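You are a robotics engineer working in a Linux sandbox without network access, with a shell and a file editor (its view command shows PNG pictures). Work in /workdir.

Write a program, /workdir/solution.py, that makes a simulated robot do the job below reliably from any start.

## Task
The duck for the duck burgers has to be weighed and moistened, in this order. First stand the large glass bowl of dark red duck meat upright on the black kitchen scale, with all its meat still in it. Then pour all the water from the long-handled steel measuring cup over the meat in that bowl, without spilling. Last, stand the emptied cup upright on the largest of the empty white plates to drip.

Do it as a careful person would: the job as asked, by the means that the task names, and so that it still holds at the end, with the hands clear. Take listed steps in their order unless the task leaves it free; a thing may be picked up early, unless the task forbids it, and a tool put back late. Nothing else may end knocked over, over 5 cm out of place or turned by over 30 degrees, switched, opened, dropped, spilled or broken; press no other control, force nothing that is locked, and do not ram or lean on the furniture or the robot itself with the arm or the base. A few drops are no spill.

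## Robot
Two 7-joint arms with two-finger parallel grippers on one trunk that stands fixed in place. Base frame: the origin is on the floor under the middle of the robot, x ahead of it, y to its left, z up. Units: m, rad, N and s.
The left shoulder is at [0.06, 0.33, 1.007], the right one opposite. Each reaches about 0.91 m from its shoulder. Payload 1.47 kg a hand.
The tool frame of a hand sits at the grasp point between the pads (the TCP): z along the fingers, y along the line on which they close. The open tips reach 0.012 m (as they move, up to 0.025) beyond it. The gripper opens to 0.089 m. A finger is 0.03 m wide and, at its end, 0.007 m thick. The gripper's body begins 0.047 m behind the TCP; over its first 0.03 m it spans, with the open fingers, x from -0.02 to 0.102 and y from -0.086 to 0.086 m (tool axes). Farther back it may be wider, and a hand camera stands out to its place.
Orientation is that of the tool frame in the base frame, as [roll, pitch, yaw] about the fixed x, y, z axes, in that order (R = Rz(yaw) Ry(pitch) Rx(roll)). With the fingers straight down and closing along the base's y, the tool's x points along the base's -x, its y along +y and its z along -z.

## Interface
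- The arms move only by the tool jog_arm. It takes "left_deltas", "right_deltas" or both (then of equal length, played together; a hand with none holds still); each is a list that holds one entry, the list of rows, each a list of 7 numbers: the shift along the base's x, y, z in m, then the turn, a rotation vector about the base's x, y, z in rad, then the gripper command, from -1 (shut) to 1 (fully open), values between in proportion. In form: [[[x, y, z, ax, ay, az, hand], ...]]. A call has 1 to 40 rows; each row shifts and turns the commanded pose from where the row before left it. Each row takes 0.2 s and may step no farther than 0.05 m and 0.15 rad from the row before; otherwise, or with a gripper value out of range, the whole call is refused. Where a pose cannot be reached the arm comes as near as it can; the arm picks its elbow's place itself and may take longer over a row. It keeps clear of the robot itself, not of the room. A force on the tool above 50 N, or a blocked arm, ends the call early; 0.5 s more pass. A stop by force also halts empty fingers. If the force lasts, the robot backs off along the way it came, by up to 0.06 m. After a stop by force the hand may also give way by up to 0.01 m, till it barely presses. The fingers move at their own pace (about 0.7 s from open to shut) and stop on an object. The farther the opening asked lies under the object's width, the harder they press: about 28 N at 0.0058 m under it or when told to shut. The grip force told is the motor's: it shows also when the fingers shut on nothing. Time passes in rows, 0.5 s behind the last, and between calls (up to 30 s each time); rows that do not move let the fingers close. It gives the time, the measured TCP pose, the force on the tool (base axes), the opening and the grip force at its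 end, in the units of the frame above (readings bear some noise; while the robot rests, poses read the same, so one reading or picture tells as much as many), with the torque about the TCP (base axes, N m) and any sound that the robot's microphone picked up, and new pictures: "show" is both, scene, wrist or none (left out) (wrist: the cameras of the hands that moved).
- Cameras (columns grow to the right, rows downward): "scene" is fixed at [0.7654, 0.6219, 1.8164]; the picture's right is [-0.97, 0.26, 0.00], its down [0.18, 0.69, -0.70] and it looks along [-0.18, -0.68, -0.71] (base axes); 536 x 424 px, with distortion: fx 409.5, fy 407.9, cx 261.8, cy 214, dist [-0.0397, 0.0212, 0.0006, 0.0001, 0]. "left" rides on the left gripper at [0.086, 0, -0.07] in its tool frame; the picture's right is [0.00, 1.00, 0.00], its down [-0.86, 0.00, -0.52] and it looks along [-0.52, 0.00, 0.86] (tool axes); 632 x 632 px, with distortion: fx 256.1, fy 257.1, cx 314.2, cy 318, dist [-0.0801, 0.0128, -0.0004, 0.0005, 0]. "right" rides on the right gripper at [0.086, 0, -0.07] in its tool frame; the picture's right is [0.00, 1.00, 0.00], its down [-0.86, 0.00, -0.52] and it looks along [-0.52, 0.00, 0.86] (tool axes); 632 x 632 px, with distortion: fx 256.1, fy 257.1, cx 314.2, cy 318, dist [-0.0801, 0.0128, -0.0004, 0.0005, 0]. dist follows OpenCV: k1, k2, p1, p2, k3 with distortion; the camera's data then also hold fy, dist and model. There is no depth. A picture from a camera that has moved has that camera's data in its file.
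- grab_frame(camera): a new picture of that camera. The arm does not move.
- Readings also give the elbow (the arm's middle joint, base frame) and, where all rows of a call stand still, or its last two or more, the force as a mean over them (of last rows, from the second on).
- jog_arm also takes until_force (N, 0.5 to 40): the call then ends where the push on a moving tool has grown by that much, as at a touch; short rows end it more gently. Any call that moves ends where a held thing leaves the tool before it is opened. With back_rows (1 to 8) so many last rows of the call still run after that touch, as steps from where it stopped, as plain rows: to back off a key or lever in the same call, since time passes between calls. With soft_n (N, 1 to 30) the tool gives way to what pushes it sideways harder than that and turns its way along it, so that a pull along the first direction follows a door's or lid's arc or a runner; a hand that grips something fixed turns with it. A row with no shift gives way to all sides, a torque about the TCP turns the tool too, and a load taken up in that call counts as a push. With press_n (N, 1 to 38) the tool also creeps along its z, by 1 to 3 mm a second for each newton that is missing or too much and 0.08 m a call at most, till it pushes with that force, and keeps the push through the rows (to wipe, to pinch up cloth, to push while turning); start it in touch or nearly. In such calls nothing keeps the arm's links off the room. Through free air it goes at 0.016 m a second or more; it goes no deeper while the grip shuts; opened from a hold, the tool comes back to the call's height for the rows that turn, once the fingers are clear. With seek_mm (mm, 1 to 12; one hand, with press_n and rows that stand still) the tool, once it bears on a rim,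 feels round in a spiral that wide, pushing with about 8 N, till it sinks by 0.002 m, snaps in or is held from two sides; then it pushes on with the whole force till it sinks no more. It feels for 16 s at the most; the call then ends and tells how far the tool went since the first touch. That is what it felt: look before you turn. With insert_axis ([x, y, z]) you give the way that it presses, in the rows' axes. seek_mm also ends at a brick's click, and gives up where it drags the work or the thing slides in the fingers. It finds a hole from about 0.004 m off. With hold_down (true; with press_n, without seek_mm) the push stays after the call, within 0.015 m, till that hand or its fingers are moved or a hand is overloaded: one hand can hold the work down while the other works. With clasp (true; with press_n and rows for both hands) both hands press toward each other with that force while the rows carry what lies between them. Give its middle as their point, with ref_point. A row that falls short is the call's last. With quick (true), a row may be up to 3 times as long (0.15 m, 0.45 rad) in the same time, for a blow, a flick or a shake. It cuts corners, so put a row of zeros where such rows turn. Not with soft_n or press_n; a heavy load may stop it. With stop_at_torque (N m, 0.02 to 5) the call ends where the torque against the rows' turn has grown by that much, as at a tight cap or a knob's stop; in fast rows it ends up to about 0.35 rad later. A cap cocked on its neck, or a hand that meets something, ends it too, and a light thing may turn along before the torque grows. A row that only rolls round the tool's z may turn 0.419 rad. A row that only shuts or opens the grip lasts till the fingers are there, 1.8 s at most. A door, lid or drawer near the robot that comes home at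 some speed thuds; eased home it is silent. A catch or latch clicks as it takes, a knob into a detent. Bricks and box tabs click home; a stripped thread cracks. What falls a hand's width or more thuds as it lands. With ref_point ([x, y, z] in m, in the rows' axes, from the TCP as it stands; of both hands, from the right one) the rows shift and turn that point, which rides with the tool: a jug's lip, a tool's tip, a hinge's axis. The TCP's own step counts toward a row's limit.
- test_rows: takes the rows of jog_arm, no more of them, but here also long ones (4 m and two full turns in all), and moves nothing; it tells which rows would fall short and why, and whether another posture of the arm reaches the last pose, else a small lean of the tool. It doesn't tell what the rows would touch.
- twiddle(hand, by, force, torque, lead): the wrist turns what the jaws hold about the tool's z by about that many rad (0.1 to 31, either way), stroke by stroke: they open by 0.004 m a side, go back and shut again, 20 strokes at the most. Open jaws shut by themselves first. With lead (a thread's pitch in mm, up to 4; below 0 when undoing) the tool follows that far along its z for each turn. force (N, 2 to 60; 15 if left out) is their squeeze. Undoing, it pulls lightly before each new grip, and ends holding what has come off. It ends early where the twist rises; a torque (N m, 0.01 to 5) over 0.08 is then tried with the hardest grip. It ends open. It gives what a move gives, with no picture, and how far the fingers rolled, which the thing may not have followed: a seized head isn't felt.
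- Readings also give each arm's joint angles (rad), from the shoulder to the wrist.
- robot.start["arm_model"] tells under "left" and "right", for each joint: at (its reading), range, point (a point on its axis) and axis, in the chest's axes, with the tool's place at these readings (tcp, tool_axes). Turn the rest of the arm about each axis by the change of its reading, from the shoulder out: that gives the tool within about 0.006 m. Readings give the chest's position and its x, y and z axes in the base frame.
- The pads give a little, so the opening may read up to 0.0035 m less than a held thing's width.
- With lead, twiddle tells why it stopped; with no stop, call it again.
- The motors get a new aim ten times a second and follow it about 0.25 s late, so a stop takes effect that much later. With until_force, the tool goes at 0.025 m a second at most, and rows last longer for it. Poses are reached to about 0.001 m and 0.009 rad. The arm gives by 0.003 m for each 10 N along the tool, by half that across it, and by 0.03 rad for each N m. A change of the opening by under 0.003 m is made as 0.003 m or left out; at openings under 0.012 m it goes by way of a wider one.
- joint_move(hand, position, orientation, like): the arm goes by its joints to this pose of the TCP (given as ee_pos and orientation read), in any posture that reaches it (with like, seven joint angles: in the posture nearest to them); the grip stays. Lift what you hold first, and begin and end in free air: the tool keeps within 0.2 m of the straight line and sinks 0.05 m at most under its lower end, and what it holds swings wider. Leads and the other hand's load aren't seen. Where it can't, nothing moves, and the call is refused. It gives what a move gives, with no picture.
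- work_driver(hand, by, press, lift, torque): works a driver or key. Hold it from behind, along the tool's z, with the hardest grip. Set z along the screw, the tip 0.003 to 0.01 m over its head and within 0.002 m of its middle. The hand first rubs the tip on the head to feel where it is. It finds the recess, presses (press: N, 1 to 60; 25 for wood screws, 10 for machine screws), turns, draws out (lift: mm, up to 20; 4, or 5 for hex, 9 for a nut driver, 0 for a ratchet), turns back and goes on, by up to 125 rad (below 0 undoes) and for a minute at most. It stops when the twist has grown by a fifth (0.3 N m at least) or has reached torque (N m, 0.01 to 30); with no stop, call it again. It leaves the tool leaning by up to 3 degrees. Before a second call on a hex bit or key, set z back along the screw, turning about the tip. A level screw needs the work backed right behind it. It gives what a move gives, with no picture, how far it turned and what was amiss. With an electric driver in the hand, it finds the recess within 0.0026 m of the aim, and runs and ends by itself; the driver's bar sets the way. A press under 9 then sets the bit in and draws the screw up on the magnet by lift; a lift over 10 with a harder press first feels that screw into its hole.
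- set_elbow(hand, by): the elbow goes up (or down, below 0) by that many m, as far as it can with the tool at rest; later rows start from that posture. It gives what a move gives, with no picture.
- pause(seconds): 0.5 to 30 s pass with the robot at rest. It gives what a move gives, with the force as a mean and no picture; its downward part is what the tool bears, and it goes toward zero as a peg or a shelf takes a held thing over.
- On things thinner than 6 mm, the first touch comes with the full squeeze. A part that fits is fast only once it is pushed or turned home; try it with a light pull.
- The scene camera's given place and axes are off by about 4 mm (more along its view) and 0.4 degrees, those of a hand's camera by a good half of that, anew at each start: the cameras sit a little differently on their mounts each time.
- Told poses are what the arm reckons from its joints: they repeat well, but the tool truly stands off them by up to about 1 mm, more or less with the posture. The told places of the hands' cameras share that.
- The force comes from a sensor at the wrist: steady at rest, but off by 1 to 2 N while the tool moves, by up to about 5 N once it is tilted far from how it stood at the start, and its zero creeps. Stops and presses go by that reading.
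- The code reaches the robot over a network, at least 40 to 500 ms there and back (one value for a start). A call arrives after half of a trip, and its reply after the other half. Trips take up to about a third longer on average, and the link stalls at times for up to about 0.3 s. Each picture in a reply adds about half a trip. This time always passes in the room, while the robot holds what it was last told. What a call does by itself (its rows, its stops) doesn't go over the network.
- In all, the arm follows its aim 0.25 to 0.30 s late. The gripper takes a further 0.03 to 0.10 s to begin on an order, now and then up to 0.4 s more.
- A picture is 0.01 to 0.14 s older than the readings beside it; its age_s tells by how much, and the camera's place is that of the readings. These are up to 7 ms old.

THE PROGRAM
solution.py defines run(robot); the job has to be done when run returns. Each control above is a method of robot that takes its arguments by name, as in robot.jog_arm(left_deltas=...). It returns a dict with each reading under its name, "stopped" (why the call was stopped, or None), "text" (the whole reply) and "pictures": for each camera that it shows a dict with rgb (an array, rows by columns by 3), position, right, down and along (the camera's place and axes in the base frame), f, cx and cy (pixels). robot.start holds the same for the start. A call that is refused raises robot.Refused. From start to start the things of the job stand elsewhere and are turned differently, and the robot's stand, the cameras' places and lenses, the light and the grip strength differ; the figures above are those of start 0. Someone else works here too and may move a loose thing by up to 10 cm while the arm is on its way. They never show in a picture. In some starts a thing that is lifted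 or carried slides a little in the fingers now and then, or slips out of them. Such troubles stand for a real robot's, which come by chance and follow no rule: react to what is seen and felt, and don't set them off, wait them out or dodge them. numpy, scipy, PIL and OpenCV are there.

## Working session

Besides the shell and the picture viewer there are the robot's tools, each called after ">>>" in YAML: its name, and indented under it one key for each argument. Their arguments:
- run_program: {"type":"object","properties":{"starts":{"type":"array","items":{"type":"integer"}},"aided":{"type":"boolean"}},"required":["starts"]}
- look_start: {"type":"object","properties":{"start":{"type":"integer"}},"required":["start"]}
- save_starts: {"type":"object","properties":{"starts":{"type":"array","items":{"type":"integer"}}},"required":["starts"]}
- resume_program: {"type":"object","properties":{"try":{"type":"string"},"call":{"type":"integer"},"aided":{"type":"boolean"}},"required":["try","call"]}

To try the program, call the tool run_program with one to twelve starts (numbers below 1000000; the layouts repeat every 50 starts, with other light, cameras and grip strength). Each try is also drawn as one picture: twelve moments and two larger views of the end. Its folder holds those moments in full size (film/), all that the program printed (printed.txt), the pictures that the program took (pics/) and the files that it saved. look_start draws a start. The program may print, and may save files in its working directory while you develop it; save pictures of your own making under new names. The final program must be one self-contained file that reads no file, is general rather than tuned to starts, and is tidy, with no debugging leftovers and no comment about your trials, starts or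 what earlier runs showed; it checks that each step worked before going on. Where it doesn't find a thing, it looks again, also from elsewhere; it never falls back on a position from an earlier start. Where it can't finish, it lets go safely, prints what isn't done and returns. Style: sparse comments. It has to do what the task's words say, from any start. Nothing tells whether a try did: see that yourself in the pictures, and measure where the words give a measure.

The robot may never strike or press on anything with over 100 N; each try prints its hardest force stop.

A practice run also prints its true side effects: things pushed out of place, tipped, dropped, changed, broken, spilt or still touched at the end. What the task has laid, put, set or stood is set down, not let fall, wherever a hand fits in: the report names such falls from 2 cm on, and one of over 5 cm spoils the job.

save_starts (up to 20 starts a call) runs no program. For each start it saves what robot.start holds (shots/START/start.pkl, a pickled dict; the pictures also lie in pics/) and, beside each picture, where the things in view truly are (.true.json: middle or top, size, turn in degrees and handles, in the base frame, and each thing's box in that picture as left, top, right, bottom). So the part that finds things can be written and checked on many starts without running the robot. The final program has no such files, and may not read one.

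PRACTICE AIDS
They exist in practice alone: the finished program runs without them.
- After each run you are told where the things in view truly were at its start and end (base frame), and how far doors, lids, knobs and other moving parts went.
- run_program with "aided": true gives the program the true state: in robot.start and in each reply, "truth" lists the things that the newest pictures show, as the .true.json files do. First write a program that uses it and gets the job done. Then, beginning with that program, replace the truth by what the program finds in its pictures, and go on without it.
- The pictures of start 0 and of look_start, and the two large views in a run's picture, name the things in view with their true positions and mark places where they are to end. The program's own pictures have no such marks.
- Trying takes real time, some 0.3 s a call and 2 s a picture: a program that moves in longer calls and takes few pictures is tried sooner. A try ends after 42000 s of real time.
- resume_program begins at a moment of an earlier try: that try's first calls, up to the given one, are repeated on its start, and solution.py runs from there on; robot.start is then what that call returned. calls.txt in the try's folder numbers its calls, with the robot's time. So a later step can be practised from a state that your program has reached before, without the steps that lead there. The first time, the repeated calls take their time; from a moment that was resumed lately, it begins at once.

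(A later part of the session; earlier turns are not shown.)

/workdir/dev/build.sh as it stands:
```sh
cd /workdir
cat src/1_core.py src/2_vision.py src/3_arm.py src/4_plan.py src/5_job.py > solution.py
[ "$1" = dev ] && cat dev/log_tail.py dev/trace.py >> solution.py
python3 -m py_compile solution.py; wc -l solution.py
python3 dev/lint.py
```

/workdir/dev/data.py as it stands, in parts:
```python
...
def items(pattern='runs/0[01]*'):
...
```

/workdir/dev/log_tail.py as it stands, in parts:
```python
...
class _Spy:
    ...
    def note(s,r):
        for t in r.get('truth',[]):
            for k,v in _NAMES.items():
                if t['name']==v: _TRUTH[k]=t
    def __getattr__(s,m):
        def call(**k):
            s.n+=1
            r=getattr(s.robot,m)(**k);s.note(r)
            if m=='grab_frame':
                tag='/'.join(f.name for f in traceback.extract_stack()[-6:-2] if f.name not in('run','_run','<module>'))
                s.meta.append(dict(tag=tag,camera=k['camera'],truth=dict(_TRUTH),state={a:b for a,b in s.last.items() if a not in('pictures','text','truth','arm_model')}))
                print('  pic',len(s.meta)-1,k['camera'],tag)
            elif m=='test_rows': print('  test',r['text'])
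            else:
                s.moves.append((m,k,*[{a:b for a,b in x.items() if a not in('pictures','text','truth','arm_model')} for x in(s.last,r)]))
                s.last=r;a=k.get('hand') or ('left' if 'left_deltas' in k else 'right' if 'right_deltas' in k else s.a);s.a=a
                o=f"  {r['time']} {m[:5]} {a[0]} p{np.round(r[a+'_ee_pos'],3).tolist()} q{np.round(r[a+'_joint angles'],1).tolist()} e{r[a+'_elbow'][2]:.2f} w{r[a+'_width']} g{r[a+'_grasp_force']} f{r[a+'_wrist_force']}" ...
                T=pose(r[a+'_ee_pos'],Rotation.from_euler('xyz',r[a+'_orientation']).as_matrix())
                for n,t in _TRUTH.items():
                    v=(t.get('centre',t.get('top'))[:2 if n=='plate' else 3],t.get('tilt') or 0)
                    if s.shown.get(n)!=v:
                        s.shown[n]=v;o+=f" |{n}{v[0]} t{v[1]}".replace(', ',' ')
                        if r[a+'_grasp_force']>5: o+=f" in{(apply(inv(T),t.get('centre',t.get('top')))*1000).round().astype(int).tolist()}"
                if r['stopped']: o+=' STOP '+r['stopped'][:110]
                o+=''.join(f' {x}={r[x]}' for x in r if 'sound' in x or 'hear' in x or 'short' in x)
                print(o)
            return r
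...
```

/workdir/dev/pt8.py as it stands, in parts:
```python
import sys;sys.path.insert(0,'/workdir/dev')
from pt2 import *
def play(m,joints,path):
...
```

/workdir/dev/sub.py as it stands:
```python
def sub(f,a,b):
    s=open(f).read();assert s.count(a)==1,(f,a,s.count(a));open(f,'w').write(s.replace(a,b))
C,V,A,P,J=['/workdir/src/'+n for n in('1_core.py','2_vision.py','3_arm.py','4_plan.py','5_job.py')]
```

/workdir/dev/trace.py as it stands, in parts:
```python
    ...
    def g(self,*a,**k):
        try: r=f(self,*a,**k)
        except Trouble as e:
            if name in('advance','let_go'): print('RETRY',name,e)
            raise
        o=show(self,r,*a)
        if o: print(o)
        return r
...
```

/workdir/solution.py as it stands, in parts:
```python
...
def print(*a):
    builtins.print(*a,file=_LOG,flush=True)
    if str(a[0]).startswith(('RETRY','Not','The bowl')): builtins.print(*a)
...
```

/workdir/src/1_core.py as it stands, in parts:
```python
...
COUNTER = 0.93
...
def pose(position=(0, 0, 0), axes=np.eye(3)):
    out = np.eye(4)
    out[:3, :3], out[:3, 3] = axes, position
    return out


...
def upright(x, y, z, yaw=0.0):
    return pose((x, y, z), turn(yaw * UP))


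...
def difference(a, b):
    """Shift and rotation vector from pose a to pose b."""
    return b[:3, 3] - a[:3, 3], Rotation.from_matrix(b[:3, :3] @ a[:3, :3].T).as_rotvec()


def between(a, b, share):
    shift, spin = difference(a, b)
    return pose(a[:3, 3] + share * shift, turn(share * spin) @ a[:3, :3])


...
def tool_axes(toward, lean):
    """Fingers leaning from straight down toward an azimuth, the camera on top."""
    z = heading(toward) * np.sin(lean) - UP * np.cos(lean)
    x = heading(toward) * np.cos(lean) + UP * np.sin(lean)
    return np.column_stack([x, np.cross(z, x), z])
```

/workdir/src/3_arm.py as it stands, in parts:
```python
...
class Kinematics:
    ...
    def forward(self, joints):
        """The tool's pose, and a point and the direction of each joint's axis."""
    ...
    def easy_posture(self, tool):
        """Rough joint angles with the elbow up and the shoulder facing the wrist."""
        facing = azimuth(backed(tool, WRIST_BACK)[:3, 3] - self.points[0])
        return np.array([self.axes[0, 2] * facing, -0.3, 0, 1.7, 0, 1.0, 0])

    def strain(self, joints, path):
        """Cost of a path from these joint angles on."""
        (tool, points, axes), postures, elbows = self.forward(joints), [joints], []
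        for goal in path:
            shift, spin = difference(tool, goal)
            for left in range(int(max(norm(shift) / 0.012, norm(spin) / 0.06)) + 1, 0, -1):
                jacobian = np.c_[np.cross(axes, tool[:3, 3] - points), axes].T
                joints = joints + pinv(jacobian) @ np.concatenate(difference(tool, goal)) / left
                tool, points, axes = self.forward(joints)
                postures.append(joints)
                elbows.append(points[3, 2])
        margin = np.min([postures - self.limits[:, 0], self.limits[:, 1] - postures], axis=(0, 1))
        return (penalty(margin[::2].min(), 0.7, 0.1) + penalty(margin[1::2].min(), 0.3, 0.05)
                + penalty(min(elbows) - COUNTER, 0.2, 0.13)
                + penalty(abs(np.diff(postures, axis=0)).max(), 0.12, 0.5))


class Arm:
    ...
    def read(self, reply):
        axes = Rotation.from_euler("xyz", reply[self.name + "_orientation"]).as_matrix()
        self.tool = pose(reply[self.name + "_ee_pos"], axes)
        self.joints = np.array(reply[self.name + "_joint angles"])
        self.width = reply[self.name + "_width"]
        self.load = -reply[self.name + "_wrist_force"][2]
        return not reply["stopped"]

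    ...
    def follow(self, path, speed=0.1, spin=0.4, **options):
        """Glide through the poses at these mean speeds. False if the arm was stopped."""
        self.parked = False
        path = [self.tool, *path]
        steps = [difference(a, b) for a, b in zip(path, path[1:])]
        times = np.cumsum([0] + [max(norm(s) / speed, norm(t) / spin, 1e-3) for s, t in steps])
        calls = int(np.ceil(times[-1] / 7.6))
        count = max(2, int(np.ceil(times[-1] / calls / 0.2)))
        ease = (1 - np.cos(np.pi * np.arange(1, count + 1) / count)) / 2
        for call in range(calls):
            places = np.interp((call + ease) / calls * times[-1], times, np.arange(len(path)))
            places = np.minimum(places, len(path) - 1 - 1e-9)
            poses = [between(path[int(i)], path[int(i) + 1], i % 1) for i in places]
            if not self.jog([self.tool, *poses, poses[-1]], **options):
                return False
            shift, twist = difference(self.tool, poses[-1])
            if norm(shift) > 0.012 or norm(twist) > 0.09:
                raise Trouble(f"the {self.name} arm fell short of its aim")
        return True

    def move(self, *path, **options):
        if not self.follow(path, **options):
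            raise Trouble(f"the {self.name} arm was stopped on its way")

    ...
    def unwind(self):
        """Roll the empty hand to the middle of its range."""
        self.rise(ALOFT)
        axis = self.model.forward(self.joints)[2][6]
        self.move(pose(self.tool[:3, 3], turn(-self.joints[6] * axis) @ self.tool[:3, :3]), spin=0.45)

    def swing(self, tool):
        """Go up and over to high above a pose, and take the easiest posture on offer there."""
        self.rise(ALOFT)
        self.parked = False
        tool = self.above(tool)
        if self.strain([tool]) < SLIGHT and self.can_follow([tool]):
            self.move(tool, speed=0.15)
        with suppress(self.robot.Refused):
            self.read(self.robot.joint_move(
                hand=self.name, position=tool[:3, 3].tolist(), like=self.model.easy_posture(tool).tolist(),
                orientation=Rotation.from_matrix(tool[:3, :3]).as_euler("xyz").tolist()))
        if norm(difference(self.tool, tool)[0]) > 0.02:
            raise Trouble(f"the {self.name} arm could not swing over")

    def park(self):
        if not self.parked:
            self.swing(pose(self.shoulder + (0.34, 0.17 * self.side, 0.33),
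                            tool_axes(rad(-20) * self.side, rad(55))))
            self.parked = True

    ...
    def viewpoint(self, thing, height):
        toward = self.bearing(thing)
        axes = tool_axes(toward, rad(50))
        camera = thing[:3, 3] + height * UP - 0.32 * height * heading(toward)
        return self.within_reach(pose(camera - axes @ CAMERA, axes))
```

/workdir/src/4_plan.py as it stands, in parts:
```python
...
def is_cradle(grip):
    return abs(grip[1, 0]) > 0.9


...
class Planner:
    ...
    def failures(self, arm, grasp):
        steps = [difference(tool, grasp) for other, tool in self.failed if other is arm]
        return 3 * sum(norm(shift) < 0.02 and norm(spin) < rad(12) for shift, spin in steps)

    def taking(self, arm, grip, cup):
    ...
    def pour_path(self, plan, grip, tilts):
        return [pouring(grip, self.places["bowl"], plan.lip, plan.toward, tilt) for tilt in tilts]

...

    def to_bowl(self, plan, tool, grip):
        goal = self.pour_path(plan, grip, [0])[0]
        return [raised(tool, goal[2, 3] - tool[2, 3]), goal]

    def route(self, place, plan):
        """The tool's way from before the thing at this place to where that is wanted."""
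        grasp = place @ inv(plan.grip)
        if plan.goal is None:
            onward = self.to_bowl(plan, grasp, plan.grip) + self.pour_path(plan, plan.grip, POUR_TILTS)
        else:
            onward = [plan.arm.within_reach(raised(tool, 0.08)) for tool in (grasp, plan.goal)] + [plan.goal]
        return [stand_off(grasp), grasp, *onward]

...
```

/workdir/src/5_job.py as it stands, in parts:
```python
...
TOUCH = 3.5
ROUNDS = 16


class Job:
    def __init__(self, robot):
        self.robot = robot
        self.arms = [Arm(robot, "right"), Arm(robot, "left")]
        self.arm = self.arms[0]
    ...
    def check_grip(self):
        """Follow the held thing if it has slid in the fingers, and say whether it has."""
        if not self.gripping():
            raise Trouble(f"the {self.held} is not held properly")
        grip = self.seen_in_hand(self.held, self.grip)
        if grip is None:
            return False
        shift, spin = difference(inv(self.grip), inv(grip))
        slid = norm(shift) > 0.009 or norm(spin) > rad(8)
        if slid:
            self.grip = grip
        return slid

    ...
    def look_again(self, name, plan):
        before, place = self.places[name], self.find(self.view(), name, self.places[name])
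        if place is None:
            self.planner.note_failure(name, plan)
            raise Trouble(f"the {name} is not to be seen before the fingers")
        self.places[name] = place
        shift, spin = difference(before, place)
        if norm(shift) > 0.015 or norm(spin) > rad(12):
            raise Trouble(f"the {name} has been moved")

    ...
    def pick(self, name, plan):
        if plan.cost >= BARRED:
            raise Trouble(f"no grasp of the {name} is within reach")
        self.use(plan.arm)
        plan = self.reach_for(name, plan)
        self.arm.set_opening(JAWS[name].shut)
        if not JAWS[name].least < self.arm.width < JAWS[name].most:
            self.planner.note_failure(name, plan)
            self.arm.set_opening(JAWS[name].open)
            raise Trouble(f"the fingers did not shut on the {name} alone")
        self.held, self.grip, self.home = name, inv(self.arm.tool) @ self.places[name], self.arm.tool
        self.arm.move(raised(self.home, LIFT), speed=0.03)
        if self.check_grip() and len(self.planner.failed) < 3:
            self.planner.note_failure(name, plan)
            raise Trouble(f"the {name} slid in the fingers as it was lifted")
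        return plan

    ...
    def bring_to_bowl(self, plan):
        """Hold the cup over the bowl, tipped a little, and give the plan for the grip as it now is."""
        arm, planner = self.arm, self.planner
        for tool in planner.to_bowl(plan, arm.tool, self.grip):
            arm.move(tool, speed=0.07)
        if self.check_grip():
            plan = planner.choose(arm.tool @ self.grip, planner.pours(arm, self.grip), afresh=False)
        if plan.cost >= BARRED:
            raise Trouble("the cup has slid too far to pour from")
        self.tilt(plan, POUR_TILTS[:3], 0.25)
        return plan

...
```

```bash
cd /workdir && grep -l "joint_move" dev/*.py old/* -r | head; cat src/1_core.py src/3_arm.py > solution.py && cat >> solution.py <<'EOF'

def solve(m,joints,goal):
    tool, points, axes=m.forward(joints)
    shift, spin = difference(tool, goal)
    for left in list(range(int(max(norm(shift) / 0.012, norm(spin) / 0.06)) + 1, 0, -1))+[1,1]:
        jacobian = np.c_[np.cross(axes, tool[:3, 3] - points), axes].T
        joints = joints+pinv(jacobian) @ np.concatenate(difference(tool, goal)) / left
        tool, points, axes = m.forward(joints)
    return joints
def run(robot):
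    r,l=Arm(robot,'right'),Arm(robot,'left')
    for a in (r,l): a.unwind()
    l.park()
    for k,(x,y,az,lean) in enumerate(((.458,.05,4,57),(.55,0,-20,66),(.55,0,60,25),(.5,0,-50,5))):
        r.swing(r.viewpoint(upright(.5,.05,COUNTER),.29))
        tool=pose((x,y,1.23),tool_axes(rad(az),rad(lean)))
        like=solve(r.model,r.model.easy_posture(tool),tool)
        r.swing(tool);print('rough',r.joints.round(2))
        rep=robot.joint_move(hand='right', position=tool[:3, 3].tolist(), like=like.tolist(),orientation=Rotation.from_matrix(tool[:3, :3]).as_euler("xyz").tolist())
        r.read(rep)
        print('like ',like.round(2));print('got  ',r.joints.round(2))
EOF
```

```text
dev/base.py
old/src_cradle1/3_arm.py
old/src_cradle2/3_arm.py
old/src_rimgrasp/3_arm.py
```

>>> run_program:
  starts: [39]
  aided: true

```text
start 39: the program crashed; ended at 69 s after 35 calls; force stops 0; side effects: none; picture: runs/029_start39/film.png
truly, at the start (base frame, m): large glass bowl middle [0.77, -0.219, 0.968], turned 90.0 degrees; kitchen scale pan top [0.467, 0.265, 0.948], turned 90.0 degrees; measuring cup middle [0.469, 0.087, 0.956], turned 179.0 degrees; side plate top [0.7, 0.11, 0.936], turned 90.0 degrees; tomato ketchup bottle flip lid middle [0.415, 0.44, 1.13], turned to -0.0 degrees (shut 0.0, open 150.0); kitchen scale middle [0.485, 0.265, 0.939], turned 90.0 degrees; half burger wrapper middle [0.536, -0.679, 0.947], its own corners [[0.534, -0.664, 0.934], [0.544, -0.667, 0.936], [0.548, -0.711, 0.93], [0.542, -0.713, 0.93]], 39% lying open; beef burger half middle [0.539, -0.704, 0.948]; tomato ketchup bottle middle [0.415, 0.44, 1.028], turned 90.0 degrees; beef burger half middle [0.54, -0.738, 0.948]; half burger wrapper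 middle [0.541, -0.764, 0.946], its own corners [[0.54, -0.782, 0.93], [0.536, -0.778, 0.93], [0.533, -0.729, 0.93], [0.537, -0.728, 0.93]], 41% lying open; kitchen scale tare button middle [0.571, 0.32, 0.949], slid to -0.0 (shut 0.0, open 0.002); processor start key middle [0.725, -0.599, 1.044], slid to -0.0 (shut 0.0, open 0.002); processor pulse key middle [0.743, -0.629, 1.044], slid to -0.0 (shut 0.0, open 0.002); portion scoop middle [0.629, -0.344, 0.942], turned 97.0 degrees; scoop thumb lever middle [0.594, -0.318, 0.949], turned to -0.0 degrees (shut 0.0, open 12.0)
truly, at the end (base frame, m): large glass bowl middle [0.77, -0.219, 0.968], turned 90.0 degrees; kitchen scale pan top [0.467, 0.265, 0.948], turned 90.0 degrees; measuring cup middle [0.469, 0.087, 0.956], turned 179.0 degrees; side plate top [0.7, 0.11, 0.936], turned 90.0 degrees; tomato ketchup bottle flip lid middle [0.415, 0.44, 1.13], turned to -0.0 degrees (shut 0.0, open 150.0); glass herb bowl middle [0.485, -0.2, 0.958], turned 90.0 degrees; tomato ketchup bottle middle [0.415, 0.44, 1.028], turned 90.0 degrees; mild mustard bottle middle [0.41, 0.54, 1.022], turned 90.0 degrees; duck fat piece middle [0.592, -0.213, 0.967]; small glass bowl middle [0.618, -0.22, 0.956], turned 90.0 degrees; duck fat piece middle [0.617, -0.218, 0.947]; duck fat piece middle [0.644, -0.226, 0.962]; salt shaker middle [0.41, 0.64, 0.974], turned 90.0 degrees; pepper mill middle [0.41, 0.72, 1.02], turned 90.0 degrees; side plate middle [0.7, 0.11, 0.94], turned 90.0 degrees; scoop thumb lever middle [0.594, -0.318, 0.949], turned to -0.0 degrees (shut 0.0, open 12.0)
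truly, parts that move: tomato ketchup bottle flip lid turns from 0 (shut) to 150 (open) degrees: -0 at the start, -0 to -0 on the way, -0 at the end; kitchen scale tare button slides from 0 (shut) to 2 (open) mm: -0 at the start, -0 to -0 on the way, -0 at the end; processor start key slides from 0 (shut) to 2 (open) mm: -0 at the start, -0 to -0 on the way, -0 at the end; processor pulse key slides from 0 (shut) to 2 (open) mm: -0 at the start, -0 to -0 on the way, -0 at the end; scoop thumb lever turns from 0 (shut) to 12 (open) degrees: -0 at the start, -0 to -0 on the way, -0 at the end; processor stop key slides from 0 (shut) to 2 (open) mm: -0 at the start, -0 to -0 on the way, -0 at the end
rough [ 0.05 -0.3   0.79  1.9  -0.65  0.81  1.13]
like  [ 0.61 -0.2   0.34  1.87 -0.86  0.93  1.24]
got   [ 0.61 -0.2   0.34  1.87 -0.85  0.93  1.24]
rough [ 1.51  0.07 -0.61  1.64 -1.13  1.22  1.56]
like  [ 0.52  0.07  0.43  1.63 -1.2   1.27  1.58]
got   [ 0.51  0.07  0.44  1.64 -1.2   1.27  1.58]
rough [ 0.26  0.2   0.3   1.19  0.15  1.38 -0.51]
like  [ 0.56  0.19 -0.06  1.19  0.24  1.39 -0.55]
got   [ 0.51  0.19 -0.    1.19  0.23  1.39 -0.54]
rough [ 1.49  0.42 -1.27  0.98  0.34  1.97  1.27]
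Traceback (most recent call last):
  File "solution.py", line 317, in run
    rep=robot.joint_move(hand='right', position=tool[:3, 3].tolist(), like=like.tolist(),orientation=Rotation.from_matrix(tool[:3, :3]).as_euler("xyz").tolist())
Refused: it found no way there; nothing moved
```

```bash
cd /workdir && cat > /tmp/e.py <<'EOF'
import sys
sys.path.insert(0,'/workdir/dev')
from sub import *
sub(A,'''    def strain(self, joints, path):
        """Cost of a path from these joint angles on."""
        (tool,''','''    def play(self, joints, path):
        """The joint angles and the elbow's heights along a path."""
        (tool,''')
sub(A,'''                elbows.append(points[3, 2])
''','''                elbows.append(points[3, 2])
        return postures, elbows

    def strain(self, joints, path):
        """Cost of a path from these joint angles on."""
        postures, elbows = self.play(joints, path)
''')
sub(A,'''        """Go up and over to high above a pose, and take the easiest posture on offer there."""''','''        """Go up and over to high above a pose, and take an easy posture there."""''')
sub(A,'''        with suppress(self.robot.Refused):
            self.read(self.robot.joint_move(
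                hand=self.name, position=tool[:3, 3].tolist(), like=self.model.easy_posture(tool).tolist(),
''','''        postures, _ = self.model.play(self.model.easy_posture(tool), [tool])
        with suppress(self.robot.Refused):
            self.read(self.robot.joint_move(
                hand=self.name, position=tool[:3, 3].tolist(), like=postures[-1].tolist(),
''')
sub('/workdir/dev/log_tail.py','''            r=getattr(s.robot,m)(**k);s.note(r)
''','''            try: r=getattr(s.robot,m)(**k)
            except s.Refused as e: print('NOTE refused',m,e,{a:np.round(b,2).tolist() for a,b in k.items() if a in('position','like','orientation')});raise
            s.note(r)
''')
EOF
python3 /tmp/e.py; python3 - <<'EOF'
import glob,re
n=m=0
for f in glob.glob('/workdir/runs/02[5-8]_*/**/log.txt',recursive=True):
    L=open(f).read().split('\n')
    for i,l in enumerate(L[:-2]):
        if l.startswith('  test') and re.search(r' 1\.(2[2-9]|3)\d*\] q',L[i+1]):
            n+=1
            if 'joint' not in L[i+2]: m+=1;print(f,L[i+1][:120])
print(n,m)
EOF
```

```text
118 0
```

```bash
cd /workdir && f=$(find runs/028_start91 -name log.txt); awk '/^  11[6-9]\./{p=1} p' $f | grep -v "pic \|test" | cut -c1-200 | head -75
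```

```text
  116.6 jog_a r p[0.663 0.068 0.954] q[0.5 0.5 0.2 1.7 -1.8 0.7 2.1] e1.23 w0.0888 g0.1 f[-0.9 0.4 0.8]
  inhand cup 2mm 4deg
plan cup right c2.4 az0 lean66 z0.954 h-90 lip165 to32
  118.3 jog_a r p[0.663 0.068 0.954] q[0.5 0.5 0.2 1.7 -1.8 0.7 2.1] e1.23 w0.0773 g28.1 f[-0.7 0.4 0.9] |cup[0.669 0.026 0.956] t0 in[4, 42, 4]
  120.0 jog_a r p[0.663 0.068 0.974] q[0.5 0.5 0.2 1.7 -1.8 0.7 2.0] e1.24 w0.0773 g28.0 f[-0.3 0.7 -0.9] |cup[0.668 0.026 0.976] t0 in[3, 42, 3]
  inhand cup 3mm 2deg
  see bowl 0.16 [0.678, 0.141, 0.946] yaw0 err[55, -133] MISS
  see bowl 0.86 [0.616, 0.281, 0.957] yaw0 err[-7, 7]
  123.5 jog_a r p[0.663 0.068 1.089] q[0.5 0.4 0.2 1.6 -1.5 0.7 1.7] e1.26 w0.0779 g28.1 f[-0.6 0.5 -1.1] |cup[0.664 0.025 1.089] t17 in[0, 43, 0]
  127.0 jog_a r p[0.63 0.233 1.089] q[0.5 0.6 0.4 1.3 -1.5 0.3 1.4] e1.21 w0.0779 g27.9 f[-0.7 0.2 -0.9] |cup[0.654 0.197 1.089] t17 in[0, 43, 1]
  inhand cup 3mm 18deg
NOTE slid
  131.6 jog_a r p[0.626 0.227 1.086] q[0.7 0.6 0.2 1.4 -1.9 0.6 1.6] e1.22 w0.0779 g28.0 f[-1.0 0.2 -0.6] |cup[0.641 0.189 1.1] t23 in[0, 43, 1]
  inhand cup 1mm 1deg
  see bowl 0.37 [0.623, 0.28, 0.943] yaw0 err[0, 6] MISS
  see bowl 0.84 [0.622, 0.277, 0.941] yaw0 err[-1, 3]
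  137.1 jog_a r p[0.63 0.228 1.095] q[0.7 0.6 0.2 1.3 -1.7 0.6 0.9] e1.22 w0.0779 g28.4 f[-0.7 0.5 -0.5] |cup[0.647 0.205 1.127] t53 in[1, 43, 1]
  inhand cup 4mm 4deg
  142.1 jog_a r p[0.633 0.242 1.109] q[0.7 0.7 0.2 1.2 -1.6 0.6 0.3] e1.21 w0.0779 g28.6 f[-1.1 0.3 0.0] |cup[0.647 0.24 1.15] t83 in[0, 43, 1]
  inhand cup 2mm 1deg
  147.0 jog_a r p[0.627 0.262 1.109] q[0.8 0.7 0.1 1.2 -1.7 0.6 -0.2] e1.20 w0.0779 g27.4 f[-0.4 0.7 -0.5] |cup[0.631 0.28 1.147] t112 in[1, 43, 1]
  inhand cup 3mm 2deg
  149.9 pause r p[0.627 0.262 1.109] q[0.8 0.7 0.1 1.2 -1.7 0.6 -0.2] e1.20 w0.0779 g27.5 f[-0.7 0.5 -0.1]
  153.6 jog_a r p[0.63 0.228 1.095] q[0.7 0.6 0.2 1.3 -1.7 0.6 0.9] e1.22 w0.0773 g27.8 f[-0.8 0.5 0.2] |cup[0.646 0.206 1.127] t50 in[1, 42, -1]
  inhand cup 3mm 1deg
  157.1 jog_a r p[0.622 0.233 1.107] q[0.7 0.6 0.2 1.4 -2.0 0.7 2.0] e1.22 w0.0752 g28.2 f[-1.0 -0.2 0.1] |cup[0.631 0.193 1.112] t1 in[5, 41, -4]
  inhand cup 7mm 0deg
  159.0 pause r p[0.622 0.233 1.107] q[0.7 0.6 0.2 1.4 -2.0 0.7 2.0] e1.22 w0.0752 g27.5 f[-1.1 0.3 -0.1]
  160.6 jog_a r p[0.622 0.234 1.107] q[0.6 0.6 0.4 1.2 -1.4 0.7 1.5] e1.22 w0.0752 g27.7 f[-0.7 0.5 -0.2] |cup[0.633 0.194 1.113] t17 in[5, 41, -3]
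  163.7 jog_a r p[0.663 0.068 1.107] q[0.5 0.4 0.2 1.6 -1.4 0.7 1.7] e1.26 w0.0752 g27.7 f[-1.0 0.3 -0.2] |cup[0.662 0.026 1.113] t17 in[5, 41, -4]
  166.8 jog_a r p[0.664 0.069 0.984] q[0.6 0.5 0.2 1.7 -1.7 0.7 2.0] e1.24 w0.0752 g27.6 f[-0.9 0.5 0.2] |cup[0.662 0.027 0.99] t17 in[5, 42, -4]
  167.9 pause r p[0.664 0.069 0.984] q[0.6 0.5 0.2 1.7 -1.7 0.7 2.0] e1.24 w0.0752 g28.7 f[-0.8 0.8 0.2]
  171.2 jog_a r p[0.664 0.069 0.96] q[0.6 0.5 0.2 1.7 -1.8 0.7 2.1] e1.23 w0.0752 g27.9 f[-0.7 0.6 0.7] |cup[0.663 0.028 0.966] t17 in[5, 41, -3] STOP stopped in row 13 (right hand): the force on the 
  172.6 jog_a r p[0.664 0.069 0.96] q[0.6 0.5 0.2 1.7 -1.8 0.7 2.1] e1.23 w0.0888 g0.0 f[-0.8 0.7 -0.1] |cup[0.662 0.026 0.958] t1
  174.3 jog_a r p[0.663 0.068 0.954] q[0.6 0.5 0.2 1.7 -1.8 0.7 2.1] e1.23 w0.0888 g0.1 f[-0.5 0.4 0.2] |cup[0.662 0.026 0.956] t0
  177.0 jog_a r p[0.608 0.068 1.009] q[0.6 0.3 0.2 1.8 -1.7 0.7 2.0] e1.27 w0.0888 g0.0 f[-0.6 0.5 0.5]
  179.7 jog_a r p[0.764 -0.046 1.109] q[-0.1 0.5 0.6 1.4 -0.6 0.4 0.3] e1.24 w0.0888 g0.0 f[-0.7 0.9 0.6]
  see plate 0.98 [0.855, -0.008, 0.935] yaw0 err[-1, 0]
  182.4 jog_a r p[0.578 0.016 1.116] q[-0.3 -0.0 0.9 2.1 0.1 0.2 -0.1] e1.30 w0.0888 g0.1 f[-0.7 0.3 0.9]
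  see cup 1.04 [0.665, 0.068, 0.932] yaw-97 err[-3, -1]
  see cup 1.04 [0.665, 0.068, 0.932] yaw-97 err[-3, -1]
  185.1 jog_a r p[0.578 0.016 1.23] q[-0.4 -0.1 0.9 1.8 0.2 0.6 -0.1] e1.30 w0.0888 g0.0 f[-0.5 0.7 0.6]
  188.1 jog_a r p[0.62 0.074 1.23] q[0.2 0.4 0.9 1.2 -1.3 1.3 1.3] e1.26 w0.0888 g0.2 f[-0.8 0.1 0.1]
  191.0 joint r p[0.62 0.074 1.23] q[1.5 0.4 -0.9 1.3 -0.5 0.9 1.0] e1.26 w0.0888 g0.1 f[-0.7 0.4 0.2]
  193.3 jog_a r p[0.62 0.073 1.067] q[1.5 0.5 -1.0 1.7 -0.6 0.6 1.4] e1.25 w0.0888 g0.0 f[-0.5 0.6 0.2]
  see cup 1.04 [0.665, 0.068, 0.932] yaw-98 err[-3, -1]
  195.4 jog_a r p[0.621 0.074 1.007] q[1.5 0.6 -1.0 1.7 -0.7 0.5 1.5] e1.23 w0.0888 g0.1 f[-0.4 0.6 0.4]
  see cup 1.05 [0.665, 0.068, 0.933] yaw-98 err[-3, -1]
  200.1 jog_a r p[0.663 0.069 0.954] q[1.4 0.8 -0.9 1.6 -0.6 0.4 1.5] e1.20 w0.0888 g0.0 f[-0.2 0.7 0.4]
  inhand cup 3mm 3deg
plan cup right c-2.0 az-8 lean57 z0.955 h-90 >22
  201.8 jog_a r p[0.662 0.069 0.954] q[1.4 0.8 -0.9 1.6 -0.6 0.4 1.5] e1.20 w0.0773 g28.5 f[-0.4 0.6 0.6] |cup[0.664 0.026 0.957] t1 in[7, 43, 5]
  203.5 jog_a r p[0.662 0.069 0.975] q[1.4 0.7 -0.9 1.6 -0.6 0.4 1.5] e1.20 w0.0773 g27.4 f[-0.3 0.5 -0.2] |cup[0.664 0.026 0.978] t1 in[7, 43, 5]
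  inhand cup 4mm 2deg
  205.1 jog_a r p[0.662 0.069 0.992] q[1.4 0.7 -0.9 1.6 -0.6 0.4 1.4] e1.21 w0.0773 g28.3 f[-0.2 0.3 -0.8] |cup[0.664 0.026 0.995] t1 in[7, 43, 5]
  206.4 jog_a r p[0.667 0.068 0.994] q[1.4 0.7 -0.9 1.6 -0.6 0.4 1.4] e1.21 w0.0773 g27.9 f[-0.4 0.5 -0.1] |cup[0.669 0.025 0.996] t1 in[6, 42, 5]
  inhand cup 4mm 1deg
  see plate 0.95 [0.854, -0.008, 0.934] yaw0 err[-2, 0]
  210.4 jog_a r p[0.852 -0.009 0.993] q[0.3 0.9 0.2 1.1 -0.4 0.1 0.3] e1.14 w0.076 g27.8 f[-0.8 0.5 -0.3] |cup[0.879 -0.044 0.997] t1 in[10, 42, 7]
  inhand cup 8mm 3deg
  see plate 0.50 [0.854, -0.008, 0.935] yaw0 err[-2, 0] MISS
  see plate 0.82 [0.858, -0.007, 0.931] yaw0 err[2, 1]
  212.6 jog_a r p[0.851 -0.008 0.99] q[0.3 0.9 0.2 1.1 -0.4 0.1 0.3] e1.14 w0.076 g27.7 f[-1.0 0.4 -0.1] |cup[0.878 -0.042 0.995] t1 in[11, 42, 7]
  213.7 pause r p[0.851 -0.008 0.99] q[0.3 0.9 0.2 1.1 -0.4 0.1 0.3] e1.14 w0.076 g28.0 f[-0.9 0.6 -0.3]
  217.8 jog_a r p[0.852 -0.009 0.958] q[0.3 1.0 0.1 1.1 -0.4 0.1 0.3] e1.13 w0.076 g27.8 f[-0.2 0.8 1.2] |cup[0.879 -0.043 0.963] t1 in[11, 42, 7] STOP stopped in row 17 (right hand): the force on the
  219.2 jog_a r p[0.852 -0.009 0.958] q[0.3 1.0 0.1 1.1 -0.4 0.1 0.3] e1.13 w0.0888 g0.0 f[-0.8 0.5 0.5] |cup[0.878 -0.042 0.962] t0
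  221.9 jog_a r p[0.806 -0.028 1.021] q[0.2 0.7 0.1 1.4 -0.4 0.1 0.4] e1.20 w0.0888 g0.0 f[-0.6 0.6 0.7]
  223.6 jog_a r p[0.767 -0.044 1.113] q[0.1 0.5 0.3 1.4 -0.3 0.4 0.2] e1.25 w0.0888 g0.1 f[-0.1 0.5 0.4]
  see cup 0.97 [0.861, -0.003, 0.933] yaw-63 err[2, 0]
  see cup 0.97 [0.861, -0.003, 0.933] yaw-63 err[2, 0]
  see plate 0.87 [0.855, -0.008, 0.935] yaw0 err[-1, 0]
  227.8 jog_a r p[0.558 0.204 1.128] q[0.4 0.4 0.5 1.6 -0.4 0.4 0.2] e1.26 w0.0888 g0.1 f[-0.5 0.8 0.8]
  see bowl 0.91 [0.621, 0.273, 0.953] yaw0 err[-2, -1]
  meat 966
  see cup 0.64 [0.869, -0.013, 0.929] yaw78 err[10, -10] MISS
```

```bash
cd /workdir && python3 - <<'EOF'
import glob,re,numpy as np
out=[]
for f in sorted(glob.glob('/workdir/runs/0*/**/log.txt',recursive=True)):
    L=[l for l in open(f) if re.search(r' w\S+ g\S+ f\[',l)]
    R=[(float(re.search(r' w(\S+)',l).group(1)),float(re.search(r' g(\S+)',l).group(1)),float(re.search(r' f\[\S+ \S+ ([^\]]+)\]',l).group(1))) for l in L]
    ws=[]
    for i in range(3,len(R)-4):
        if .073<R[i][0]<.083 and R[i][1]>5 and R[i-1][1]<2:
            ws.append(np.mean([r[2] for r in R[i-3:i]])-np.mean([r[2] for r in R[i+1:i+4]]))
    if ws: out.append((round(ws[0],2),f.split('/')[3],np.round(ws,1).tolist()))
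out.sort()
print(len(out));print(*out[:4],sep='\n');print(*out[-8:],sep='\n');print(np.percentile([o[0] for o in out],[10,50,90]))
EOF
```

```text
14
(np.float64(1.23), '027_start57', [1.2, 1.8, 0.8])
(np.float64(1.33), '027_start111', [1.3, 1.9, 0.7])
(np.float64(1.43), '027_start62', [1.4, 1.6, 0.6])
(np.float64(1.43), '027_start94', [1.4, 0.6, -2.0, 0.5, 0.8])
(np.float64(1.5), '027_start69', [1.5, 1.6, 1.8, 1.9, 1.3])
(np.float64(1.5), '028_start45', [1.5, 1.5, 0.8])
(np.float64(1.53), '028_start64', [1.5, 1.3, 1.6, 0.9])
(np.float64(1.6), '027_start136', [1.6, 1.7, 1.4, -0.2, 0.9])
(np.float64(1.6), '027_start63', [1.6, 1.6, 1.4, 1.6, 0.8])
(np.float64(1.6), '028_start8', [1.6, 0.8])
(np.float64(1.6), '028_start91', [1.6, 1.5, 0.7])
(np.float64(1.73), '028_start39', [1.7, 1.5, 1.7, 1.5, 0.8])
[1.36 1.5  1.6 ]
```

```bash
cd /workdir && cat > /tmp/e.py <<'EOF'
import sys
sys.path.insert(0,'/workdir/dev')
from sub import *
sub(C,'''def between(a, b, share):''','''def differ(a, b, distance, angle):
    shift, spin = difference(a, b)
    return norm(shift) > distance or norm(spin) > angle


def between(a, b, share):''')
sub(A,'''            shift, twist = difference(self.tool, poses[-1])
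            if norm(shift) > 0.012 or norm(twist) > 0.09:
''','''            if differ(self.tool, poses[-1], 0.012, 0.09):
''')
sub(P,'''        steps = [difference(tool, grasp) for other, tool in self.failed if other is arm]
        return 3 * sum(norm(shift) < 0.02 and norm(spin) < rad(12) for shift, spin in steps)
''','''        return 3 * sum(other is arm and not differ(tool, grasp, 0.02, rad(12)) for other, tool in self.failed)
''')
sub(J,'''ROUNDS = 16

''','''ROUNDS = 16


def has_slid(grip, other):
    return differ(inv(grip), inv(other), 0.009, rad(8))

''')
sub(J,'''        if grip is None:
            return False
        shift, spin = difference(inv(self.grip), inv(grip))
        slid = norm(shift) > 0.009 or norm(spin) > rad(8)
''','''        slid = grip is not None and has_slid(self.grip, grip)
''')
sub(J,'''        shift, spin = difference(before, place)
        if norm(shift) > 0.015 or norm(spin) > rad(12):
''','''        if differ(before, place, 0.015, rad(12)):
''')
sub(J,'''        if self.check_grip() and len(self.planner.failed) < 3:
''','''        secure = name == "cup" and is_cradle(plan.grip)
        if self.check_grip() and not secure and len(self.planner.failed) < 3:
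''')
sub(J,'''        for tool in planner.to_bowl(plan, arm.tool, self.grip):
            arm.move(tool, speed=0.07)
        if self.check_grip():
''','''        for tool in planner.to_bowl(plan, arm.tool):
            arm.move(tool, speed=0.07)
        if self.check_grip() or has_slid(plan.grip, self.grip):
''')
sub(P,'''    def to_bowl(self, plan, tool, grip):
        goal = self.pour_path(plan, grip, [0])[0]
''','''    def to_bowl(self, plan, tool):
        goal = self.pour_path(plan, plan.grip, [0])[0]
''')
sub(P,'''self.to_bowl(plan, grasp, plan.grip)''','''self.to_bowl(plan, grasp)''')
EOF
python3 /tmp/e.py; sh dev/build.sh dev
```

```text
1250 solution.py
undefined set() | unused set()
bad attr set() | long []
```

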